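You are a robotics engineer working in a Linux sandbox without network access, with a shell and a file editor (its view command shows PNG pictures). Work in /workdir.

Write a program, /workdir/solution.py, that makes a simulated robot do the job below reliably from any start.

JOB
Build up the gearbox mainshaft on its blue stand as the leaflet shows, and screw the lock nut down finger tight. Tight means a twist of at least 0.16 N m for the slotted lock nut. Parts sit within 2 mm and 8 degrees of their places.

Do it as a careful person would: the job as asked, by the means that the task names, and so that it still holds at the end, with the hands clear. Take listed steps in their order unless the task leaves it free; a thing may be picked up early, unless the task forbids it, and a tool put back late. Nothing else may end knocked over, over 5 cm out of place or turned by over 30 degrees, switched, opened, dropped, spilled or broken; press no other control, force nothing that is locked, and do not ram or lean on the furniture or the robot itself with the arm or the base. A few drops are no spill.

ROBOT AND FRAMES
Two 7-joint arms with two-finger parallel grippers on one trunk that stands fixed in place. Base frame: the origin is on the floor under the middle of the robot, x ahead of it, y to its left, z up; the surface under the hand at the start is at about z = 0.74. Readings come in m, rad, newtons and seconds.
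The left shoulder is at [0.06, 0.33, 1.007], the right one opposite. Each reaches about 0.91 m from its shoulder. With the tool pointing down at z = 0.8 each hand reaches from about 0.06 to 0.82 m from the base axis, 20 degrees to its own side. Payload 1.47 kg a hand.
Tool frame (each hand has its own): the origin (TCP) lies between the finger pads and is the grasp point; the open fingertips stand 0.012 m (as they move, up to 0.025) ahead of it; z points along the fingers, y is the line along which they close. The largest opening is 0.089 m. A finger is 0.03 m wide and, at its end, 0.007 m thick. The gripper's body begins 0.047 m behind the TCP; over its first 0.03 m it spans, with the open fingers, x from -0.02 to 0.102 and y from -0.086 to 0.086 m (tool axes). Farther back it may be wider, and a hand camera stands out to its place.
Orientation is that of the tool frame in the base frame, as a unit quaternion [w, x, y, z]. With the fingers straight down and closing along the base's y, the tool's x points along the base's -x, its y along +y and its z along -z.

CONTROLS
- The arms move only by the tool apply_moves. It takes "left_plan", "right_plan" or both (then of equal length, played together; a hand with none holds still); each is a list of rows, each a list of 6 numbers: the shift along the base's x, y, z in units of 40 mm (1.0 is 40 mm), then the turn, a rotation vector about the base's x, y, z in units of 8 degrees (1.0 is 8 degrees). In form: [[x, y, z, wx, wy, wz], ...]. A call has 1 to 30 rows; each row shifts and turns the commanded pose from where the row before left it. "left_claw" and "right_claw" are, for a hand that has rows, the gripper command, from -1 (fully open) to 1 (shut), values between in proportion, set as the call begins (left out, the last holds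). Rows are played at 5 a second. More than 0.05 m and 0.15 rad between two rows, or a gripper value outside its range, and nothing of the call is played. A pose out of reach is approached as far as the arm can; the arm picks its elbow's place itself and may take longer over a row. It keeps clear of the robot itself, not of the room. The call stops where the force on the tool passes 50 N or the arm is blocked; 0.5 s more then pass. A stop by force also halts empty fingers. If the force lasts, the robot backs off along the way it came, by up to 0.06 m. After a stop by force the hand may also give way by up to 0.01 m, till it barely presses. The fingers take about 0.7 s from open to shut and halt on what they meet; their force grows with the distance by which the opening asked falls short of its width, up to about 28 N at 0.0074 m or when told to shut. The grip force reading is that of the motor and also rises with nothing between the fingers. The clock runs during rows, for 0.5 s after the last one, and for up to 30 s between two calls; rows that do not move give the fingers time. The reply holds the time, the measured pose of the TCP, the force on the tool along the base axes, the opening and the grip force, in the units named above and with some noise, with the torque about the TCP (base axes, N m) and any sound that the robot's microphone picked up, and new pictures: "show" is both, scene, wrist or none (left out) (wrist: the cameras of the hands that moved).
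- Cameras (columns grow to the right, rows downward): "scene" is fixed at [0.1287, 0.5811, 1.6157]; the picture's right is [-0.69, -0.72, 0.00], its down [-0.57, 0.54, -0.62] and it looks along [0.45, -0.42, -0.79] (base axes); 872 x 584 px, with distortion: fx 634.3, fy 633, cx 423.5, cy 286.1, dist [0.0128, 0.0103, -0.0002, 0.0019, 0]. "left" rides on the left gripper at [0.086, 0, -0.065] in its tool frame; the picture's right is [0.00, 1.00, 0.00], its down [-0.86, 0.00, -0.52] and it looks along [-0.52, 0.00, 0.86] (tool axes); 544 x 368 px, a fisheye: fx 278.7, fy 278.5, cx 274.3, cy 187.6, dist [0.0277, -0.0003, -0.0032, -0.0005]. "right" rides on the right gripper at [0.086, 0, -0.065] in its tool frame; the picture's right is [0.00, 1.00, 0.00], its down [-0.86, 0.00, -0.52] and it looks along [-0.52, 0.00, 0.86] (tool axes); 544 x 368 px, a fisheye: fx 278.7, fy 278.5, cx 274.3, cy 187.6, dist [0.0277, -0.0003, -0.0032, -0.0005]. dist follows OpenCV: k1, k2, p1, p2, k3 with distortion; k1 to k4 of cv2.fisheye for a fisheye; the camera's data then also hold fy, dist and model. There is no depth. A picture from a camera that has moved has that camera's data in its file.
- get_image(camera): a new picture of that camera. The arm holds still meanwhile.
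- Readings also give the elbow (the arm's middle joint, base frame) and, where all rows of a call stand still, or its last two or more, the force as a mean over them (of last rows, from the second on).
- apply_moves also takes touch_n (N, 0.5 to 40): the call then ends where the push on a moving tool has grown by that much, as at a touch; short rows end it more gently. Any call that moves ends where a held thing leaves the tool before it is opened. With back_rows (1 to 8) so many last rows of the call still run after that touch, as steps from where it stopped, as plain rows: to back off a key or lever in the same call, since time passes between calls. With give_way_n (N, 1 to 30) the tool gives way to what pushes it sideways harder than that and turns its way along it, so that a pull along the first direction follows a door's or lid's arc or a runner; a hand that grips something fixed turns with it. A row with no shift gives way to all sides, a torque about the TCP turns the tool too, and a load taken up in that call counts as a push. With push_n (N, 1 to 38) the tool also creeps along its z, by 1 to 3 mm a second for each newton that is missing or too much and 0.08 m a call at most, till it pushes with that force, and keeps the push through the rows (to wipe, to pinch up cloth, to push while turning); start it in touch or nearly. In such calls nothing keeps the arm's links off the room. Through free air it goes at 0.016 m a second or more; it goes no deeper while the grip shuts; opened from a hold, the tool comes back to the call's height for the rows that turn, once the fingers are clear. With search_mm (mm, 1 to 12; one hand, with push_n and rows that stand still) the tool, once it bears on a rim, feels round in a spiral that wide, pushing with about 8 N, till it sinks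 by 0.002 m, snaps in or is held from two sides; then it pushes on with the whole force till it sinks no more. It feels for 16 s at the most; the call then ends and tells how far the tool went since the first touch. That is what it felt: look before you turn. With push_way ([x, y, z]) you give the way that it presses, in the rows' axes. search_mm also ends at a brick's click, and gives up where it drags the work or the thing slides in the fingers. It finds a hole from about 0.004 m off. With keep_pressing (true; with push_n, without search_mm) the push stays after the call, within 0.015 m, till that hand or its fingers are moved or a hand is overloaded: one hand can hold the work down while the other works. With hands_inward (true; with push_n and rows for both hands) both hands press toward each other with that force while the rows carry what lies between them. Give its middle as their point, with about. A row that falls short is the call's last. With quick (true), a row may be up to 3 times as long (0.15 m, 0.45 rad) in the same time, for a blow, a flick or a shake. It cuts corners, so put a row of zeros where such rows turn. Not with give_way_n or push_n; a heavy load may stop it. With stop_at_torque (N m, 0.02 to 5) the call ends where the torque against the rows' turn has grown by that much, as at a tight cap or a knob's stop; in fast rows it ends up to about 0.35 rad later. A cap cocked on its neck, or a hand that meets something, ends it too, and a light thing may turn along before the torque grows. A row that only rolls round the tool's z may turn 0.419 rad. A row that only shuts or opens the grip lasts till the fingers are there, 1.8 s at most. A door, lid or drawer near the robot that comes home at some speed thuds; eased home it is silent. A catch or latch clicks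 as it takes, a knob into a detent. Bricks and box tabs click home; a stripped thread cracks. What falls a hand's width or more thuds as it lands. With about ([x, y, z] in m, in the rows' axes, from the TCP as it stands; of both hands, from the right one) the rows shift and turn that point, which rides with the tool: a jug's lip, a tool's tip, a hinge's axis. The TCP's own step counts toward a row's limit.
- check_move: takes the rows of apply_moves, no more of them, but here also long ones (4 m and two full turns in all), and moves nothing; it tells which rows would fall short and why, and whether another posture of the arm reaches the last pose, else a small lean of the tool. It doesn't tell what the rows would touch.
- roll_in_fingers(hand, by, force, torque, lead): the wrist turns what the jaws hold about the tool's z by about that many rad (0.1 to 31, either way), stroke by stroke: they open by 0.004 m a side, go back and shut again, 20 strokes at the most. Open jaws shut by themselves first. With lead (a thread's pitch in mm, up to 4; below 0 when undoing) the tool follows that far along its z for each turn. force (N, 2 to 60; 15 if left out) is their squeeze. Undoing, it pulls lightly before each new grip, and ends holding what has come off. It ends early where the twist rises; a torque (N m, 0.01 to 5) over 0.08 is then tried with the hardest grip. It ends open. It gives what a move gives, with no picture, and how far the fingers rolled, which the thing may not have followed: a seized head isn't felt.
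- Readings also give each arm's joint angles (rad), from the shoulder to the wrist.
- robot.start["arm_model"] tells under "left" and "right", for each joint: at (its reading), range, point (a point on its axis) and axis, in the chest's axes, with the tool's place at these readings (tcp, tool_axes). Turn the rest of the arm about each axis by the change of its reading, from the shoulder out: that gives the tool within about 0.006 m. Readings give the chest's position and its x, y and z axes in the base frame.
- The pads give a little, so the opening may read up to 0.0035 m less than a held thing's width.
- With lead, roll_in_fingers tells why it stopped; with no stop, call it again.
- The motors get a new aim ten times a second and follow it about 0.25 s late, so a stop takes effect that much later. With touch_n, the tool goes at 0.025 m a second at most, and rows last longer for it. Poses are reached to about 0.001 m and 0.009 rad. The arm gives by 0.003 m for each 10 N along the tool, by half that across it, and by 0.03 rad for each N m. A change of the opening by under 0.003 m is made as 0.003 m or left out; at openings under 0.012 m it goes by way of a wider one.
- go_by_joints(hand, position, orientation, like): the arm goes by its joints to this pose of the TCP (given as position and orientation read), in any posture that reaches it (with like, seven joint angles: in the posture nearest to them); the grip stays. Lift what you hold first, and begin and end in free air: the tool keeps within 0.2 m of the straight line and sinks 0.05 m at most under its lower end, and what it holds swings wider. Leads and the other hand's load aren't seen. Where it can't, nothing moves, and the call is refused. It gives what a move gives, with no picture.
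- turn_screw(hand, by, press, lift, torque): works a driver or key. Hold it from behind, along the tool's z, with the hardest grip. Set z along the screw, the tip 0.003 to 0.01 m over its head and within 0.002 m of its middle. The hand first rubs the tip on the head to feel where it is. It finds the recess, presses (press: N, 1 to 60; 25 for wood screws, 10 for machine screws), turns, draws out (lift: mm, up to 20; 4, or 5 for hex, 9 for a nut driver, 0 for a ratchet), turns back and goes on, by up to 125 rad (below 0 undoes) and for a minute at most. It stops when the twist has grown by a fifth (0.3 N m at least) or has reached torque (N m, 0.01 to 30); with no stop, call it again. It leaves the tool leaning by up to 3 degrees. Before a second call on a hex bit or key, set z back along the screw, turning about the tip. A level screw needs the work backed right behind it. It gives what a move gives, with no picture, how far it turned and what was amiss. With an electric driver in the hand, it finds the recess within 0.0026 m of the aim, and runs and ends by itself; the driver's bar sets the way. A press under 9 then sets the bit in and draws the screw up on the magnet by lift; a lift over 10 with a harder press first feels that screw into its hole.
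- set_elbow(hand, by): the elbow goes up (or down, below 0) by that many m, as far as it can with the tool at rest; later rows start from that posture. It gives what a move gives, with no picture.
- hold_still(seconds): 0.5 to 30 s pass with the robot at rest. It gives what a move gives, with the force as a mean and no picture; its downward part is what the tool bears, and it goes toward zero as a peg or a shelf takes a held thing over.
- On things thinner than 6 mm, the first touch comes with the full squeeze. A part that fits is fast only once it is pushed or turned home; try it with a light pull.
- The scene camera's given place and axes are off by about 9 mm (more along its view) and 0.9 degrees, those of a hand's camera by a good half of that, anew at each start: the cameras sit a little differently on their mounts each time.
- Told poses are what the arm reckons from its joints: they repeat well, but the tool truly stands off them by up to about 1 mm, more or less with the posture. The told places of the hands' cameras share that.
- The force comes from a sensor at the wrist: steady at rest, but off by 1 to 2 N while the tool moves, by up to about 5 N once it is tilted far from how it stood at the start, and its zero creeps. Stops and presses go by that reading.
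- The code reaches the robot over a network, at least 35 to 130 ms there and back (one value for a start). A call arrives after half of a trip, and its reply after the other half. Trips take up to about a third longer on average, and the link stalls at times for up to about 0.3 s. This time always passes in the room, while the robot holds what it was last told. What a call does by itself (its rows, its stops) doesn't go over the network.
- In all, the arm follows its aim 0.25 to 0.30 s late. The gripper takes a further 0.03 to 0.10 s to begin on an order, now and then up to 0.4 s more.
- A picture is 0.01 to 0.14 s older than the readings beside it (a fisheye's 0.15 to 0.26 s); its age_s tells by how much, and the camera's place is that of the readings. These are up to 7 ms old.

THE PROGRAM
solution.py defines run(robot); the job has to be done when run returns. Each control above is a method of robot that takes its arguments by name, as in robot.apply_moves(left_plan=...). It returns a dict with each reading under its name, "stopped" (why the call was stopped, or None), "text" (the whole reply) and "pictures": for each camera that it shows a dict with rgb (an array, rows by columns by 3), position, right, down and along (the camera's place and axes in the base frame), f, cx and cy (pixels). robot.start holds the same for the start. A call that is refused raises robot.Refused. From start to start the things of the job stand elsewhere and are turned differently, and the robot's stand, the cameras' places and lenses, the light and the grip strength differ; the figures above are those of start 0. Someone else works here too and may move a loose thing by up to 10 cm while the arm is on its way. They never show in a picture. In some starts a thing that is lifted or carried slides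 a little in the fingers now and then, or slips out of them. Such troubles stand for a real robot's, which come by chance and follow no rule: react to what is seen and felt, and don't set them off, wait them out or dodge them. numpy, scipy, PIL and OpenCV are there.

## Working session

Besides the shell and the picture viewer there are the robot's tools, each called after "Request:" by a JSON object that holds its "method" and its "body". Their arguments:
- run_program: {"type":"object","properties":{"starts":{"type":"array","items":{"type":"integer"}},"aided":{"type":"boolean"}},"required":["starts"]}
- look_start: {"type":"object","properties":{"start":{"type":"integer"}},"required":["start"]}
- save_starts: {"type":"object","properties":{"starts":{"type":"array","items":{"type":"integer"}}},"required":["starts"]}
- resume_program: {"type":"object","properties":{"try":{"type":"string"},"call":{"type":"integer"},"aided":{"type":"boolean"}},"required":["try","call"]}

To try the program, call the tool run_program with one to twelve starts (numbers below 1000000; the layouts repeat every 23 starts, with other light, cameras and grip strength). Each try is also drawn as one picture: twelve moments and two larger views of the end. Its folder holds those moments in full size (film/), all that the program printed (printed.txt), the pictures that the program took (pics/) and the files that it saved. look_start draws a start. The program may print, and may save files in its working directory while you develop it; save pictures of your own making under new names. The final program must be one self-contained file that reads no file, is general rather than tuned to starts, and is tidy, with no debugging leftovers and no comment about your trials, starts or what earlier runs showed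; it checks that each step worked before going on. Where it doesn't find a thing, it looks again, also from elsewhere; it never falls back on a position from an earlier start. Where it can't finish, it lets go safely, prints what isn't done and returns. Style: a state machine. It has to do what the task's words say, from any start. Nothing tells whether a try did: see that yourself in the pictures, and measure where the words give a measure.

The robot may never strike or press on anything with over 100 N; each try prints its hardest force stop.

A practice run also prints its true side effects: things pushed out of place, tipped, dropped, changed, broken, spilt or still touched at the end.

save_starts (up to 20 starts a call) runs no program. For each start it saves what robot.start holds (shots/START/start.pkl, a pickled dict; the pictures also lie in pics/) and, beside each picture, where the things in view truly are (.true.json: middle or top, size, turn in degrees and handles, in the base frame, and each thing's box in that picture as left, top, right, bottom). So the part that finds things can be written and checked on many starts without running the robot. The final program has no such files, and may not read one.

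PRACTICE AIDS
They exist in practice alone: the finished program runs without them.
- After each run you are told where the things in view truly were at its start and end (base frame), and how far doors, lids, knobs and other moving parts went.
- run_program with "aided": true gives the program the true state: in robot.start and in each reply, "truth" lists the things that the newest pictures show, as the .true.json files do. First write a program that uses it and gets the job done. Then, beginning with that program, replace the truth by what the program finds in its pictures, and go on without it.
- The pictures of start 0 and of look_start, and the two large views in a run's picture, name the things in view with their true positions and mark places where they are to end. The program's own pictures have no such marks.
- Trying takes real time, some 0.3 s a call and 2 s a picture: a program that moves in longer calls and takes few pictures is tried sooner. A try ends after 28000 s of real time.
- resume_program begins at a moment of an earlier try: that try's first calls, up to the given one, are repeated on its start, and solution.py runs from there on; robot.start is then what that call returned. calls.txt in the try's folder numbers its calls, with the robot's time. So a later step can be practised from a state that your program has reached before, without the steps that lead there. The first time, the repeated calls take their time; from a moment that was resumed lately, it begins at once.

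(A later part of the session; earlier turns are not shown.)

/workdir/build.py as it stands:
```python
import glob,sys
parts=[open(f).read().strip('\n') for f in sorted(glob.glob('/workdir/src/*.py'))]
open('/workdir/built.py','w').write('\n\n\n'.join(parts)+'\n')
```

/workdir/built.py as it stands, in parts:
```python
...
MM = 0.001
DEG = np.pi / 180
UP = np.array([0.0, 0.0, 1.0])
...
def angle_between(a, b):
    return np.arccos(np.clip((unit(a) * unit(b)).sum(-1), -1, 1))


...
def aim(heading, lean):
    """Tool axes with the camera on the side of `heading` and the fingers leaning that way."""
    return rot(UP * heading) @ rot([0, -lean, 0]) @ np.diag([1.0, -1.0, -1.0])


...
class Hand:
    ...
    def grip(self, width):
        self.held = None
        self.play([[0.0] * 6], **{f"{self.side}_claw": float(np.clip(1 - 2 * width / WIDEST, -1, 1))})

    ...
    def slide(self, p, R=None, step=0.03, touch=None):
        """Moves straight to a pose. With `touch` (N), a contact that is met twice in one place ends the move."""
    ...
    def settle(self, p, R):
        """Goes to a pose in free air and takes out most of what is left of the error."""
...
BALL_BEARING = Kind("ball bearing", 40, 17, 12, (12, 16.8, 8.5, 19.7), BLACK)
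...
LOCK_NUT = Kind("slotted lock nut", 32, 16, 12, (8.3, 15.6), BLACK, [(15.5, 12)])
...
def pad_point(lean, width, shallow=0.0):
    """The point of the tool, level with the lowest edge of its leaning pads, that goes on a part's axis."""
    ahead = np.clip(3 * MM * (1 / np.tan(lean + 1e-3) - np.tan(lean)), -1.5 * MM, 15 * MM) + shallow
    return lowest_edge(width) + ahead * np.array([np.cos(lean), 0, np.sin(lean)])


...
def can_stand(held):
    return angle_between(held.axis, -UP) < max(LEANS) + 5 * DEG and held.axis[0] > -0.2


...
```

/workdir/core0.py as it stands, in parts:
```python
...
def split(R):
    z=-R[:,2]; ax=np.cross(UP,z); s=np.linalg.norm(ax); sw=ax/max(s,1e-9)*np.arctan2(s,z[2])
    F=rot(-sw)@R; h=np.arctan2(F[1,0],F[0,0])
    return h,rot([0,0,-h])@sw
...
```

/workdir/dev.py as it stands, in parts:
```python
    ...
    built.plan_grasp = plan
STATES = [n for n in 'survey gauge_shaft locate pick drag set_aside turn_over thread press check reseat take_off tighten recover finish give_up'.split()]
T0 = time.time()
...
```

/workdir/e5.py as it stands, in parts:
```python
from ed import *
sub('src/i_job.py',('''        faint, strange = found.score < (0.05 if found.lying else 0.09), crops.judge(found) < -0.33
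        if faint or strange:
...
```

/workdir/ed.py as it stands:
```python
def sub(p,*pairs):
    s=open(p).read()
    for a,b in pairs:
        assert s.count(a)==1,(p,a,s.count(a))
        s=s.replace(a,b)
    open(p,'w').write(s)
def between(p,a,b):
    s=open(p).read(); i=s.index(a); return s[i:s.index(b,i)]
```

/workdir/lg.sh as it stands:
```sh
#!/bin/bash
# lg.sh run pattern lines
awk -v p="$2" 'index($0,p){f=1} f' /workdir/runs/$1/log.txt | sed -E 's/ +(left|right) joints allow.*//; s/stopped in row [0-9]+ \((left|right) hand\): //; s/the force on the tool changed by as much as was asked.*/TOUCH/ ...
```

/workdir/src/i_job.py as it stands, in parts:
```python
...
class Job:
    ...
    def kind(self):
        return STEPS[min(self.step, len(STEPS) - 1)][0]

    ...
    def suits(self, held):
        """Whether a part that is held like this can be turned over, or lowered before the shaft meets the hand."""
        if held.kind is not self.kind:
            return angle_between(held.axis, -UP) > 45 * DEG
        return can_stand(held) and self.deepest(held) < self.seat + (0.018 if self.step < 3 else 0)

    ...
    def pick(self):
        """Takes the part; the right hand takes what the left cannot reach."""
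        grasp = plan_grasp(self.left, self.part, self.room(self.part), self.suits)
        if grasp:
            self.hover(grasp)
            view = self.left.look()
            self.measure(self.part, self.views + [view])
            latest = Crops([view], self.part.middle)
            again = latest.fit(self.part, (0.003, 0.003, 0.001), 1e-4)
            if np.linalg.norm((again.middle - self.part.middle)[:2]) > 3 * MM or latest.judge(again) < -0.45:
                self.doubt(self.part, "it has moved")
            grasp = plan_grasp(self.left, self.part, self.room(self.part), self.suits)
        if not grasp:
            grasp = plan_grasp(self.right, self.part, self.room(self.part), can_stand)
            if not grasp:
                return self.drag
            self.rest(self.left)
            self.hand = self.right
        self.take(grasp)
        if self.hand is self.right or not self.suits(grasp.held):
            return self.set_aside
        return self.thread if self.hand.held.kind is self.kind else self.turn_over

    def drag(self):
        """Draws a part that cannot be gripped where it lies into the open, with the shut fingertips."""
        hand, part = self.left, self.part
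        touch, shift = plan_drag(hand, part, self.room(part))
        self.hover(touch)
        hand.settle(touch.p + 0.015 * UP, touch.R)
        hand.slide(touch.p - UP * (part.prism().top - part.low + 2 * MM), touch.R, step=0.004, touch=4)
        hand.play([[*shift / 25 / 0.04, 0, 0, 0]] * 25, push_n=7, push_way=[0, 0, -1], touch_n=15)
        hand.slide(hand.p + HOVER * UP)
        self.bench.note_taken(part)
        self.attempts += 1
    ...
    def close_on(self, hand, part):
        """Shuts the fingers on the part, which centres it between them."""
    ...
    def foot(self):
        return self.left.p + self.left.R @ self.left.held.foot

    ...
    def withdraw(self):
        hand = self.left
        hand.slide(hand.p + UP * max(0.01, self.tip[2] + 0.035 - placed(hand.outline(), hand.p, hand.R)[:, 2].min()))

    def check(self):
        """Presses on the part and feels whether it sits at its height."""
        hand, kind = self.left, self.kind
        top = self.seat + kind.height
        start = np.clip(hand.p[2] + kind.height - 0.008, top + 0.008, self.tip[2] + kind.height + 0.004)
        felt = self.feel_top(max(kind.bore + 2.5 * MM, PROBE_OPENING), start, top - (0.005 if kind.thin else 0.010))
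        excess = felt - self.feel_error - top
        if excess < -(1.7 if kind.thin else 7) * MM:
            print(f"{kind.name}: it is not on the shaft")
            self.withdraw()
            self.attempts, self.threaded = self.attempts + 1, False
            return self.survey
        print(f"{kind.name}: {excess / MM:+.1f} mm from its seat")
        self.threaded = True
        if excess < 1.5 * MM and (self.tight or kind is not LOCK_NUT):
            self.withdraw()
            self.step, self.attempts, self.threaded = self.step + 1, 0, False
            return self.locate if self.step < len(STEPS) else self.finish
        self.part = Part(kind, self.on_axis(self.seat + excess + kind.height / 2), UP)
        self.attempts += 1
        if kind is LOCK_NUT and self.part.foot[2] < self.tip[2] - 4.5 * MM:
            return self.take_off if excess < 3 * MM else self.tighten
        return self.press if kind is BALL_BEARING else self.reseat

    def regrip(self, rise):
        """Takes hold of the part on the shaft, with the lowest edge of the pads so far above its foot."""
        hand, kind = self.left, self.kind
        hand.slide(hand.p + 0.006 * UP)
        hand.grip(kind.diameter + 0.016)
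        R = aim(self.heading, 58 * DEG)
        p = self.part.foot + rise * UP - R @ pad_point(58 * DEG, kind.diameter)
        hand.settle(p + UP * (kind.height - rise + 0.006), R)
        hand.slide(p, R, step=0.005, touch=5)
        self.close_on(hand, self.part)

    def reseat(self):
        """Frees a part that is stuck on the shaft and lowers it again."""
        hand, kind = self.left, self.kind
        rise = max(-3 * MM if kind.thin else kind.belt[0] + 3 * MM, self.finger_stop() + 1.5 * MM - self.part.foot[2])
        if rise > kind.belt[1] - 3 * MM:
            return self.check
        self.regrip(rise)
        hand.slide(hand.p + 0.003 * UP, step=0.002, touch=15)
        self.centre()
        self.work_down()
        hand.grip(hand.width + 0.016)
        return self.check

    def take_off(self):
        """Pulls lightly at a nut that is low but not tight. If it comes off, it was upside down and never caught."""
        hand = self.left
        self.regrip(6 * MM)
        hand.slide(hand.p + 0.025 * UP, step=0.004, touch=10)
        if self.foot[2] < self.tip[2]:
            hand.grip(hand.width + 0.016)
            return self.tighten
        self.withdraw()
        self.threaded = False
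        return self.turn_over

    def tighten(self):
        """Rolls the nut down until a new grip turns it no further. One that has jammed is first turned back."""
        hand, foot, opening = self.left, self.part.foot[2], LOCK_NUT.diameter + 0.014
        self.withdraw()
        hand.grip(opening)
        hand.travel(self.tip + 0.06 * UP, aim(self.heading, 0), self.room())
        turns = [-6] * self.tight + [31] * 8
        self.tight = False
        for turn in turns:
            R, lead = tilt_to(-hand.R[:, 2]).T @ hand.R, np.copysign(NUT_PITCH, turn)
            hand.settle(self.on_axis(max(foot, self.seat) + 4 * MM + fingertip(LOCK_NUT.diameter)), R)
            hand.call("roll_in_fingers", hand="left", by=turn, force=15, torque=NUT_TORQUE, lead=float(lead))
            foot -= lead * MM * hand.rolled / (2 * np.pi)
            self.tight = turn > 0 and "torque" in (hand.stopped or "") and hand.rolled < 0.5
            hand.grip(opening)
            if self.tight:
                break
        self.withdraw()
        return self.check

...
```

```bash
cd /workdir; ls runs/036_start117/pics/*.png | wc -l; ls runs/036_start117/pics/*.png | sed 's/.*\///' | sort -n | tr '\n' ' '; python3 - <<'E'
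import glob,cv2,numpy as np
fs=sorted(glob.glob('runs/036_start117/pics/*left.png'),key=lambda f:int(f.split('/')[-1].split('_')[0]))[-8:]
ims=[cv2.putText(cv2.imread(f),f.split('/')[-1],(5,20),0,.6,(0,0,255),2) for f in fs]
ims+=[np.zeros_like(ims[0])]
cv2.imwrite('v/m117.png',np.vstack([np.hstack(ims[i:i+3]) for i in (0,3,6)]))
E
./lg.sh 036_start117 '== turn_over' 120 200 | grep  "==\|measure\|in hand\|image\|foot"
```

```text
22
943_left.png 946_left.png 949_left.png 954_left.png 958_left.png 962_left.png 966_left.png 970_left.png 973_left.png 979_left.png 982_left.png 985_left.png 988_left.png 992_left.png 997_left.png 1003_left.png 1007_left.png 1020_left.png 1072_left.png 1075_left.png 1079_left.png 1092_left.png == turn_over step 13 slotted lock nut attempts 1 t=1326 cpu=14 real=1014
== set_aside step 13 slotted lock nut attempts 1 t=1353 cpu=15 real=1043
== locate step 13 slotted lock nut attempts 2 t=1366 cpu=16 real=1055
  #137 image left (pic 19)
  #140 image left (pic 20)
   measure slotted lock nut at [0.4402 0.1777 0.746 ] tilt 0.0 score 0.40 | err [ 1.2  0.7 -2. ] true tilt 6 yaw 17.0
== pick step 13 slotted lock nut attempts 2 t=1374 cpu=16 real=1060
  #144 image left (pic 21)
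   measure slotted lock nut at [0.44   0.1778 0.746 ] tilt 0.0 score 0.39 | err [ 1.   0.8 -2. ] true tilt 6 yaw 17.0
== thread step 13 slotted lock nut attempts 2 t=1388 cpu=17 real=1069
  #157 image left (pic 22)
   in hand slotted lock nut at [0.6395 0.1777 0.9336] tilt 0.1 score 0.24 | err [ 0.5  0.7 -1.4] true tilt 6 yaw 36.0 held [-0.0124 -0.0002  0.0218] [ 0.7652 -0.0002 -0.6438]
   foot over seat 9.6 True
== check step 13 slotted lock nut attempts 2 t=1402 cpu=17 real=1082
== tighten step 13 slotted lock nut attempts 3 t=1412 cpu=17 real=1087
== check step 13 slotted lock nut attempts 3 t=1598 cpu=18 real=1219
== finish step 14 slotted lock nut attempts 0 t=1612 cpu=18 real=1227
```

View /workdir/v/m117.png

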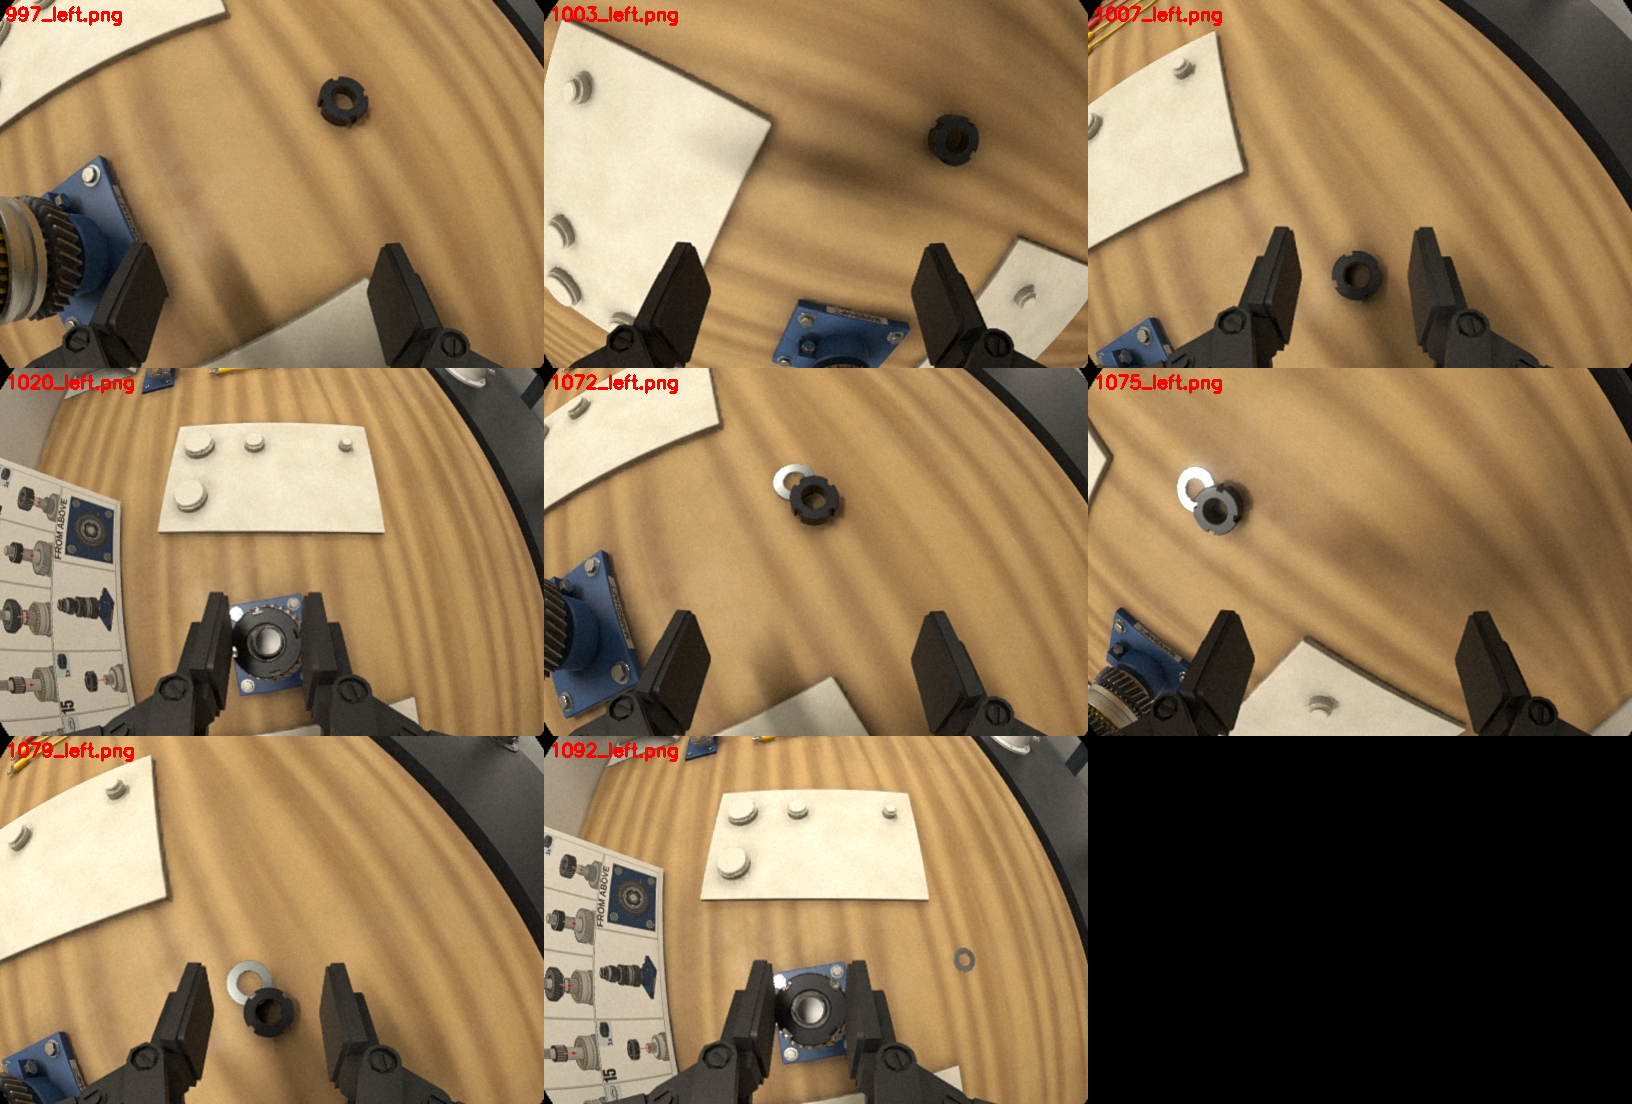

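```bash
cd /workdir; for d in runs/034_start* runs/028_start*; do awk '/== thread step 13/{f=1} f&&/foot over seat/{printf "%s%s ", $4, (prev ~ /changed by as much/ ? "T" : "")} {prev=$0}' $d/log.txt; done; echo; PYTHONPATH=. python3 - <<'E'
from ed import *
p='src/i_job.py'
sub(p,(between(p,"    def take_off(self):","    def tighten(self):"),""),
(between(p,"    def regrip(self, rise):","    def reseat(self):"),""),
("""        self.regrip(rise)
""","""        hand.slide(hand.p + 0.006 * UP)
        hand.grip(kind.diameter + 0.016)
        R = aim(self.heading, 58 * DEG)
        p = self.part.foot + rise * UP - R @ pad_point(58 * DEG, kind.diameter)
        hand.settle(p + UP * (kind.height - rise + 0.006), R)
        hand.slide(p, R, step=0.005, touch=5)
        self.close_on(hand, self.part)
"""),
("""            return self.take_off if excess < 3 * MM else self.tighten
""","""            return self.tighten
"""),
("""            return self.set_aside
        hand.grip(hand.width + 0.016)
        return self.press if self.kind is BALL_BEARING else self.check
""","""            return self.set_aside
        if self.kind is LOCK_NUT and not self.rests_on_thread():
            self.withdraw()
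            self.threaded = False
            return self.turn_over
        hand.grip(hand.width + 0.016)
        return self.press if self.kind is BALL_BEARING else self.check

    def rests_on_thread(self):
        \"\"\"Pushes lightly on the held nut. One that is upside down does not catch, but slides on.\"\"\"
        self.left.slide(self.left.p + UP * (self.seat + 3 * MM - self.foot[2]), step=0.002, touch=4)
        return self.foot[2] > self.seat + 5.5 * MM
"""))
E
python3 build.py; sed -i 's/ reseat take_off / reseat /' dev.py
```

```text
9.5T 8.8T 6.7 8.7T 6.9 9.6 9.7T 10.0T 9.7 9.5T 9.3 9.8T 9.4T 9.9T 7.8T 8.7 9.7 9.7 9.8T 9.6 8.5T 9.5 9.8T 9.7T 
```

Request:
{"method": "resume_program", "body": {"try": "034_start117", "call": 874, "aided": true}}

```text
start 117: the program ran to its end; ended at 2433 s after 1016 calls; force stops 0; side effects: none; picture: runs/037_start117/film.png
truly, at the start (base frame, m): bronze thrust washer middle [0.617, -0.1, 0.759], turned -100.0 degrees; large needle bearing middle [0.738, 0.16, 0.753], turned -77.0 degrees; large gear middle [0.671, 0.454, 0.761], turned 103.0 degrees; brass synchro ring middle [0.714, -0.026, 0.761], turned -100.0 degrees; splined hub middle [0.526, 0.179, 0.748], turned -88.0 degrees; grooved sleeve middle [0.472, 0.344, 0.756], turned 165.0 degrees; brass synchro ring middle [0.698, -0.115, 0.761], turned -100.0 degrees; small needle bearing middle [0.658, 0.019, 0.76], turned 146.0 degrees; medium gear middle [0.367, 0.38, 0.752], turned 93.0 degrees; black spacer middle [0.616, -0.164, 0.752], turned -1.0 degrees; small gear middle [0.771, 0.469, 0.757], turned -38.0 degrees; ball bearing middle [0.436, 0.143, 0.746], turned -37.0 degrees; steel washer middle [0.484, -0.076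, 0.759], turned -100.0 degrees; slotted lock nut middle [0.63, 0.245, 0.746], turned 18.0 degrees
truly, at the end (base frame, m): 
slotted lock nut: it cannot be reached on its rim
slotted lock nut: it cannot be reached on its rim
slotted lock nut: it cannot be reached on its rim
slotted lock nut: it cannot be reached on its rim
slotted lock nut: it cannot be reached on its rim
slotted lock nut: it is not on the shaft
slotted lock nut: it cannot be reached on its rim
slotted lock nut: it cannot be reached on its rim
slotted lock nut: it cannot be reached on its rim
slotted lock nut: it cannot be reached on its rim
slotted lock nut: it cannot be reached on its rim
Not done: slotted lock nut
```

```bash
cd /workdir; ./lg.sh 037_start117 '== thread' 48 200 | grep -v "hold_s"; grep  "grasp\|measure" runs/037_start117/log.txt | cut -c1-170 | sed -n 5,24p
```

```text
== thread step 13 slotted lock nut attempts 0 t=1296 cpu=13 real=75
  #79 t=1297.5 l go_by_ {} -> p=[0.4271 0.1722 0.8559] w=0.0307 F=[-0.6 -1.   0.3] T=[ 0.16 -0.08 -0.01] 
  #80 t=1299.4 l go_by_ {} -> p=[0.5146 0.1738 0.9054] w=0.0307 F=[-0.8 -1.   0.7] T=[ 0.22 -0.12  0.02] 
  #81 t=1300.6 l go_by_ {} -> p=[0.5874 0.1799 0.9585] w=0.0307 F=[-0.6 -0.9  0.7] T=[ 0.21 -0.08  0.02] 
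  #82 t=1301.7 l go_by_ {} -> p=[0.6419 0.1865 1.012 ] w=0.0307 F=[-0.6 -1.   0.6] T=[ 0.23 -0.07  0.02] 
  #83 t=1302.5 l go_by_ {} -> p=[0.6412 0.1863 0.9829] w=0.0307 F=[-0.5 -0.8  1.1] T=[ 0.27 -0.07  0.  ] 
  #84 t=1303.8 [0.0, 0.0, -23.6], 'n': 3} -> p=[0.6411 0.1864 0.959 ] w=0.0307 F=[-0.6 -0.8  1.1] T=[ 0.26 -0.07  0.02] 
   before  [-0.0135  0.      0.0225] [ 0.766  -0.     -0.6428]
  #86 image left (pic 18)
   in hand slotted lock nut at [0.6397 0.1785 0.9343] tilt 0.0 score 0.17 | err [-0.3  0.5  0.3] true tilt 180 yaw 94.0 held [-0.0139 -0.0001  0.022 ] [ 0.7659 -0.0002 -0.643 ]
  #87 t=1306.1 [0.5, -0.6, -0.0, -0.0, -0.0, 0.1], 'n': 1} -> p=[0.6416 0.1851 0.9585] w=0.0307 F=[-0.6 -0.9  0.6] T=[ 0.23 -0.07  0.03] 
  #88 t=1306.9 [-0.1, 0.4, 0.4, -0.0, -0.0, -0.2], 'n': 1} -> p=[0.6423 0.1864 0.9583] w=0.0307 F=[-0.4 -1.   0.6] T=[ 0.23 -0.05  0.  ] 
  #89 t=1307.7 [-0.5, -0.5, 0.6, -0.1, -0.1, 0.1], 'n': 1} -> p=[0.6415 0.1853 0.9595] w=0.0307 F=[-0.6 -0.9  0.7] T=[ 0.23 -0.07  0.03] 
  #90 t=1309.3 {'touch_n': 5, 'd': [0.0, 0.0, -21.2], 'n': 5} -> p=[0.6417 0.1854 0.9381] w=0.0307 F=[-0.5 -0.8  1. ] T=[ 0.24 -0.06  0.01] 
   foot over seat 6.8 True
  #91 t=1310.3 {'touch_n': 4, 'd': [0.0, 0.0, -3.8], 'n': 2} -> p=[0.6417 0.1854 0.9347] w=0.0307 F=[-0.6 -0.8  0.9] T=[ 0.24 -0.08  0.02] 
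  #92 t=1311.5 [0.0, 0.0, 47.6], 'n': 2} -> p=[0.6414 0.1856 0.9824] w=0.0307 F=[-0.5 -0.8  0.8] T=[ 0.23 -0.06  0.01] 
== turn_over step 13 slotted lock nut attempts 0 t=1312 cpu=14 real=90
  #93 t=1314.5 l go_by_ {} -> p=[0.6268 0.1711 1.0128] w=0.0307 F=[-0.6 -0.8  0.8] T=[ 0.23 -0.07  0.02] 
  #94 t=1315.6 l go_by_ {} -> p=[0.5799 0.176  0.9515] w=0.0307 F=[-0.6 -1.   0.7] T=[ 0.23 -0.08  0.  ] 
  #95 t=1316.6 l go_by_ {} -> p=[0.5186 0.1793 0.8953] w=0.0307 F=[-0.8 -0.7  0.7] T=[ 0.21 -0.11  0.02] 
  #96 t=1317.7 l go_by_ {} -> p=[0.4439 0.1833 0.8451] w=0.0307 F=[-0.6 -0.9  0.7] T=[ 0.21 -0.11 -0.03] 
  #97 t=1318.6 l go_by_ {} -> p=[0.444  0.1835 0.8147] w=0.0307 F=[-0.9 -0.8  0.5] T=[ 0.18 -0.13  0.01] 
  #98 t=1319.6 [-0.4, 0.4, -24.5, 0.1, -0.0, -0.0], 'n': 2} -> p=[0.4433 0.1839 0.7905] w=0.0307 F=[-1.  -0.8  0.7] T=[ 0.2  -0.14  0.02] 
  #99 t=1321.8 {'touch_n': 4, 'd': [0.3, -0.0, -24.3, 0.0, -0.0, -0.1], 'n': 7} -> p=[0.4433 0.1837 0.7705] w=0.0307 F=[-0.8 -0.5  1.7] T=[ 0.18 -0.12 -0.01] TOUCH
  #100 t=1322.8 {'touch_n': 4, 'd': [0.3, 0.2, -4.3, 0.0, -0.0, -0.1], 'n': 2} -> p=[0.4435 0.1839 0.7705] w=0.0307 F=[-0.7 -0.5  1.4] T=[ 0.18 -0.11 -0.01] TOUCH
  #101 t=1323.8 {'left_claw': -0.05180180180180183, 'd': [0.0, 0.0, 0.0], 'n': 1} -> p=[0.4435 0.1839 0.7705] w=0.0472 F=[-0.8 -0.9  1.1] T=[ 0.19 -0.12  0.  ] 
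  #102 t=1324.8 [0.0, 0.0, 55.0], 'n': 2} -> p=[0.4425 0.1841 0.8255] w=0.0472 F=[-0.9 -0.7  1. ] T=[ 0.16 -0.12  0.  ] 
   grasp left None
!! turn_over: it cannot be reached on its rim
== recover step 13 slotted lock nut attempts 1 t=1325 cpu=15 real=103
  #103 t=1325.9 {'left_claw': -0.33333333333333326, 'd': [0.0, 0.0, 0.0], 'n': 1} -> p=[0.4433 0.1842 0.8256] w=0.0591 F=[-0.8 -0.7  1. ] T=[ 0.16 -0.11  0.01] 
== survey step 13 slotted lock nut attempts 1 t=1326 cpu=15 real=104
  #104 t=1326.8 r go_by_ {} -> p=[ 0.25   -0.48    1.1198] w=0.0888 F=[-0.8  0.8 -0.3] T=[-0.12 -0.12  0.01] 
  #105 t=1328.0 {'left_claw': -1.0, 'd': [0.0, 0.0, 0.0], 'n': 1} -> p=[0.4433 0.1842 0.8256] w=0.0888 F=[-0.9 -0.8  1. ] T=[ 0.17 -0.12  0.01] 
  #106 t=1329.2 l go_by_ {} -> p=[0.4434 0.1835 0.856 ] w=0.0888 F=[-0.8 -0.8  1.1] T=[ 0.17 -0.12 -0.01] 
  #107 t=1331.1 l go_by_ {} -> p=[0.4568 0.1954 0.8689] w=0.0888 F=[-0.8 -0.6  0.6] T=[ 0.09 -0.12  0.  ] 
  #108 t=1333.0 l go_by_ {} -> p=[0.4763 0.2132 0.8851] w=0.0888 F=[-1.  -0.3  0.1] T=[ 0.03 -0.12  0.  ] 
  #109 t=1334.9 l go_by_ {} -> p=[0.5023 0.2318 0.9093] w=0.0888 F=[-0.9  0.2 -0.1] T=[-0.03 -0.11  0.  ] 
  #110 t=1336.8 l go_by_ {} -> p=[0.534  0.2521 0.9435] w=0.0888 F=[-0.4  0.2 -0.4] T=[-0.03 -0.05 -0.01] 
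  #111 t=1338.6 l go_by_ {} -> p=[0.5678 0.2695 0.9901] w=0.0888 F=[-0.3  0.4 -0.7] T=[-0.02 -0.03 -0.02] 
  #112 t=1339.5 l go_by_ {} -> p=[0.5677 0.2695 0.9899] w=0.0888 F=[-0.3  0.4 -0.7] T=[-0.02 -0.03 -0.02] 
  #114 image left (pic 19)
  #115 t=1342.3 l go_by_ {} -> p=[0.4574 0.4617 0.99  ] w=0.0888 F=[ 0.1  0.6 -0.7] T=[-0.03  0.02  0.  ] 
  #117 image left (pic 20)
   grasp left None
   measure slotted lock nut at [0.441  0.1763 0.746 ] tilt 0.0 score 0.46 | no truth
   grasp left lean 50 open 0.048 cost 0.44 p [0.4456 0.1829 0.7702] y [-0.82  0.58 -0.  ]
   measure slotted lock nut at [0.4405 0.1765 0.746 ] tilt 0.0 score 0.42 | no truth
   grasp left lean 50 open 0.048 cost 0.38 p [0.4455 0.1829 0.7702] y [-0.79  0.62 -0.  ]
   grasp left None
   measure slotted lock nut at [0.4412 0.1754 0.746 ] tilt 0.0 score 0.44 | err [1.2 0.4 0. ] true tilt 180 yaw 78.0
   grasp left lean 50 open 0.048 cost 0.43 p [0.4453 0.1823 0.7702] y [-0.87  0.5  -0.  ]
   measure slotted lock nut at [0.4411 0.1755 0.746 ] tilt 0.0 score 0.42 | err [1.1 0.5 0. ] true tilt 180 yaw 78.0
   grasp left lean 50 open 0.048 cost 0.38 p [0.4452 0.1825 0.7703] y [-0.86  0.5  -0.  ]
   grasp left None
   measure slotted lock nut at [0.4416 0.1744 0.746 ] tilt 0.0 score 0.46 | no truth
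   grasp left lean 50 open 0.048 cost 0.44 p [0.4462 0.181  0.7702] y [-0.82  0.57 -0.  ]
   measure slotted lock nut at [0.4413 0.1744 0.746 ] tilt 0.0 score 0.43 | no truth
   grasp left lean 50 open 0.048 cost 0.38 p [0.4463 0.1808 0.7702] y [-0.79  0.61 -0.  ]
   grasp left None
   measure slotted lock nut at [0.4415 0.1736 0.746 ] tilt 0.0 score 0.47 | err [0.5 0.6 0. ] true tilt 180 yaw 76.0
   grasp left lean 50 open 0.048 cost 0.44 p [0.4457 0.1805 0.7702] y [-0.86  0.52 -0.  ]
   measure slotted lock nut at [0.4413 0.1737 0.746 ] tilt 0.0 score 0.44 | err [0.3 0.7 0. ] true tilt 180 yaw 76.0
   grasp left lean 50 open 0.048 cost 0.38 p [0.4456 0.1806 0.7702] y [-0.85  0.53  0.  ]
```

```bash
cd /workdir; PYTHONPATH=. python3 - <<'E'
from ed import *
p='src/i_job.py'
sub(p,("""        if held.kind is not self.kind:
            return angle_between(held.axis, -UP) > 45 * DEG
""","""        lean = angle_between(held.axis, -UP)
        if held.kind is not self.kind:
            return lean > 45 * DEG
        if self.kind is LOCK_NUT:
            return can_stand(held) and lean > 54 * DEG
"""))
E
python3 build.py
```

```text
(no output)
```

Request:
{"method": "resume_program", "body": {"try": "034_start117", "call": 874, "aided": true}}

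```text
start 117: the program ran to its end; ended at 1605 s after 201 calls; force stops 0; side effects: none; picture: runs/038_start117/film.png
truly, at the start (base frame, m): bronze thrust washer middle [0.617, -0.1, 0.759], turned -100.0 degrees; large needle bearing middle [0.738, 0.16, 0.753], turned -77.0 degrees; large gear middle [0.671, 0.454, 0.761], turned 103.0 degrees; brass synchro ring middle [0.714, -0.026, 0.761], turned -100.0 degrees; splined hub middle [0.526, 0.179, 0.748], turned -88.0 degrees; grooved sleeve middle [0.472, 0.344, 0.756], turned 165.0 degrees; brass synchro ring middle [0.698, -0.115, 0.761], turned -100.0 degrees; small needle bearing middle [0.658, 0.019, 0.76], turned 146.0 degrees; medium gear middle [0.367, 0.38, 0.752], turned 93.0 degrees; black spacer middle [0.616, -0.164, 0.752], turned -1.0 degrees; small gear middle [0.771, 0.469, 0.757], turned -38.0 degrees; ball bearing middle [0.436, 0.143, 0.746], turned -37.0 degrees; steel washer middle [0.484, -0.076, 0.759], turned -100.0 degrees; slotted lock nut middle [0.63, 0.245, 0.746], turned 18.0 degrees
truly, at the end (base frame, m): large gear middle [0.64, 0.178, 0.8], turned 104.0 degrees; grooved sleeve middle [0.64, 0.177, 0.821], turned -168.0 degrees; brass synchro ring middle [0.64, 0.177, 0.832], turned -111.0 degrees; medium gear middle [0.64, 0.177, 0.841], turned 101.0 degrees; black spacer middle [0.64, 0.177, 0.86], turned -2.0 degrees; small gear middle [0.64, 0.177, 0.877], turned -61.0 degrees; ball bearing middle [0.64, 0.177, 0.892], turned 2.0 degrees; steel washer middle [0.64, 0.177, 0.899], turned -47.0 degrees; slotted lock nut middle [0.64, 0.177, 0.907], turned -71.0 degrees; parts board middle [0.635, 0.377, 0.751], turned -90.0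 degrees
slotted lock nut: +9.7 mm from its seat
slotted lock nut: +0.8 mm from its seat
The mainshaft is built up and the lock nut is tight.
```

```bash
cd /workdir; rm -f resume.json; echo '{}' > plans.json; cp -r src src_bak2; awk 'length>120' built.py | head; python3 -m pyflakes built.py 2>&1 | head
```

```text
python3.13: No module named pyflakes
```

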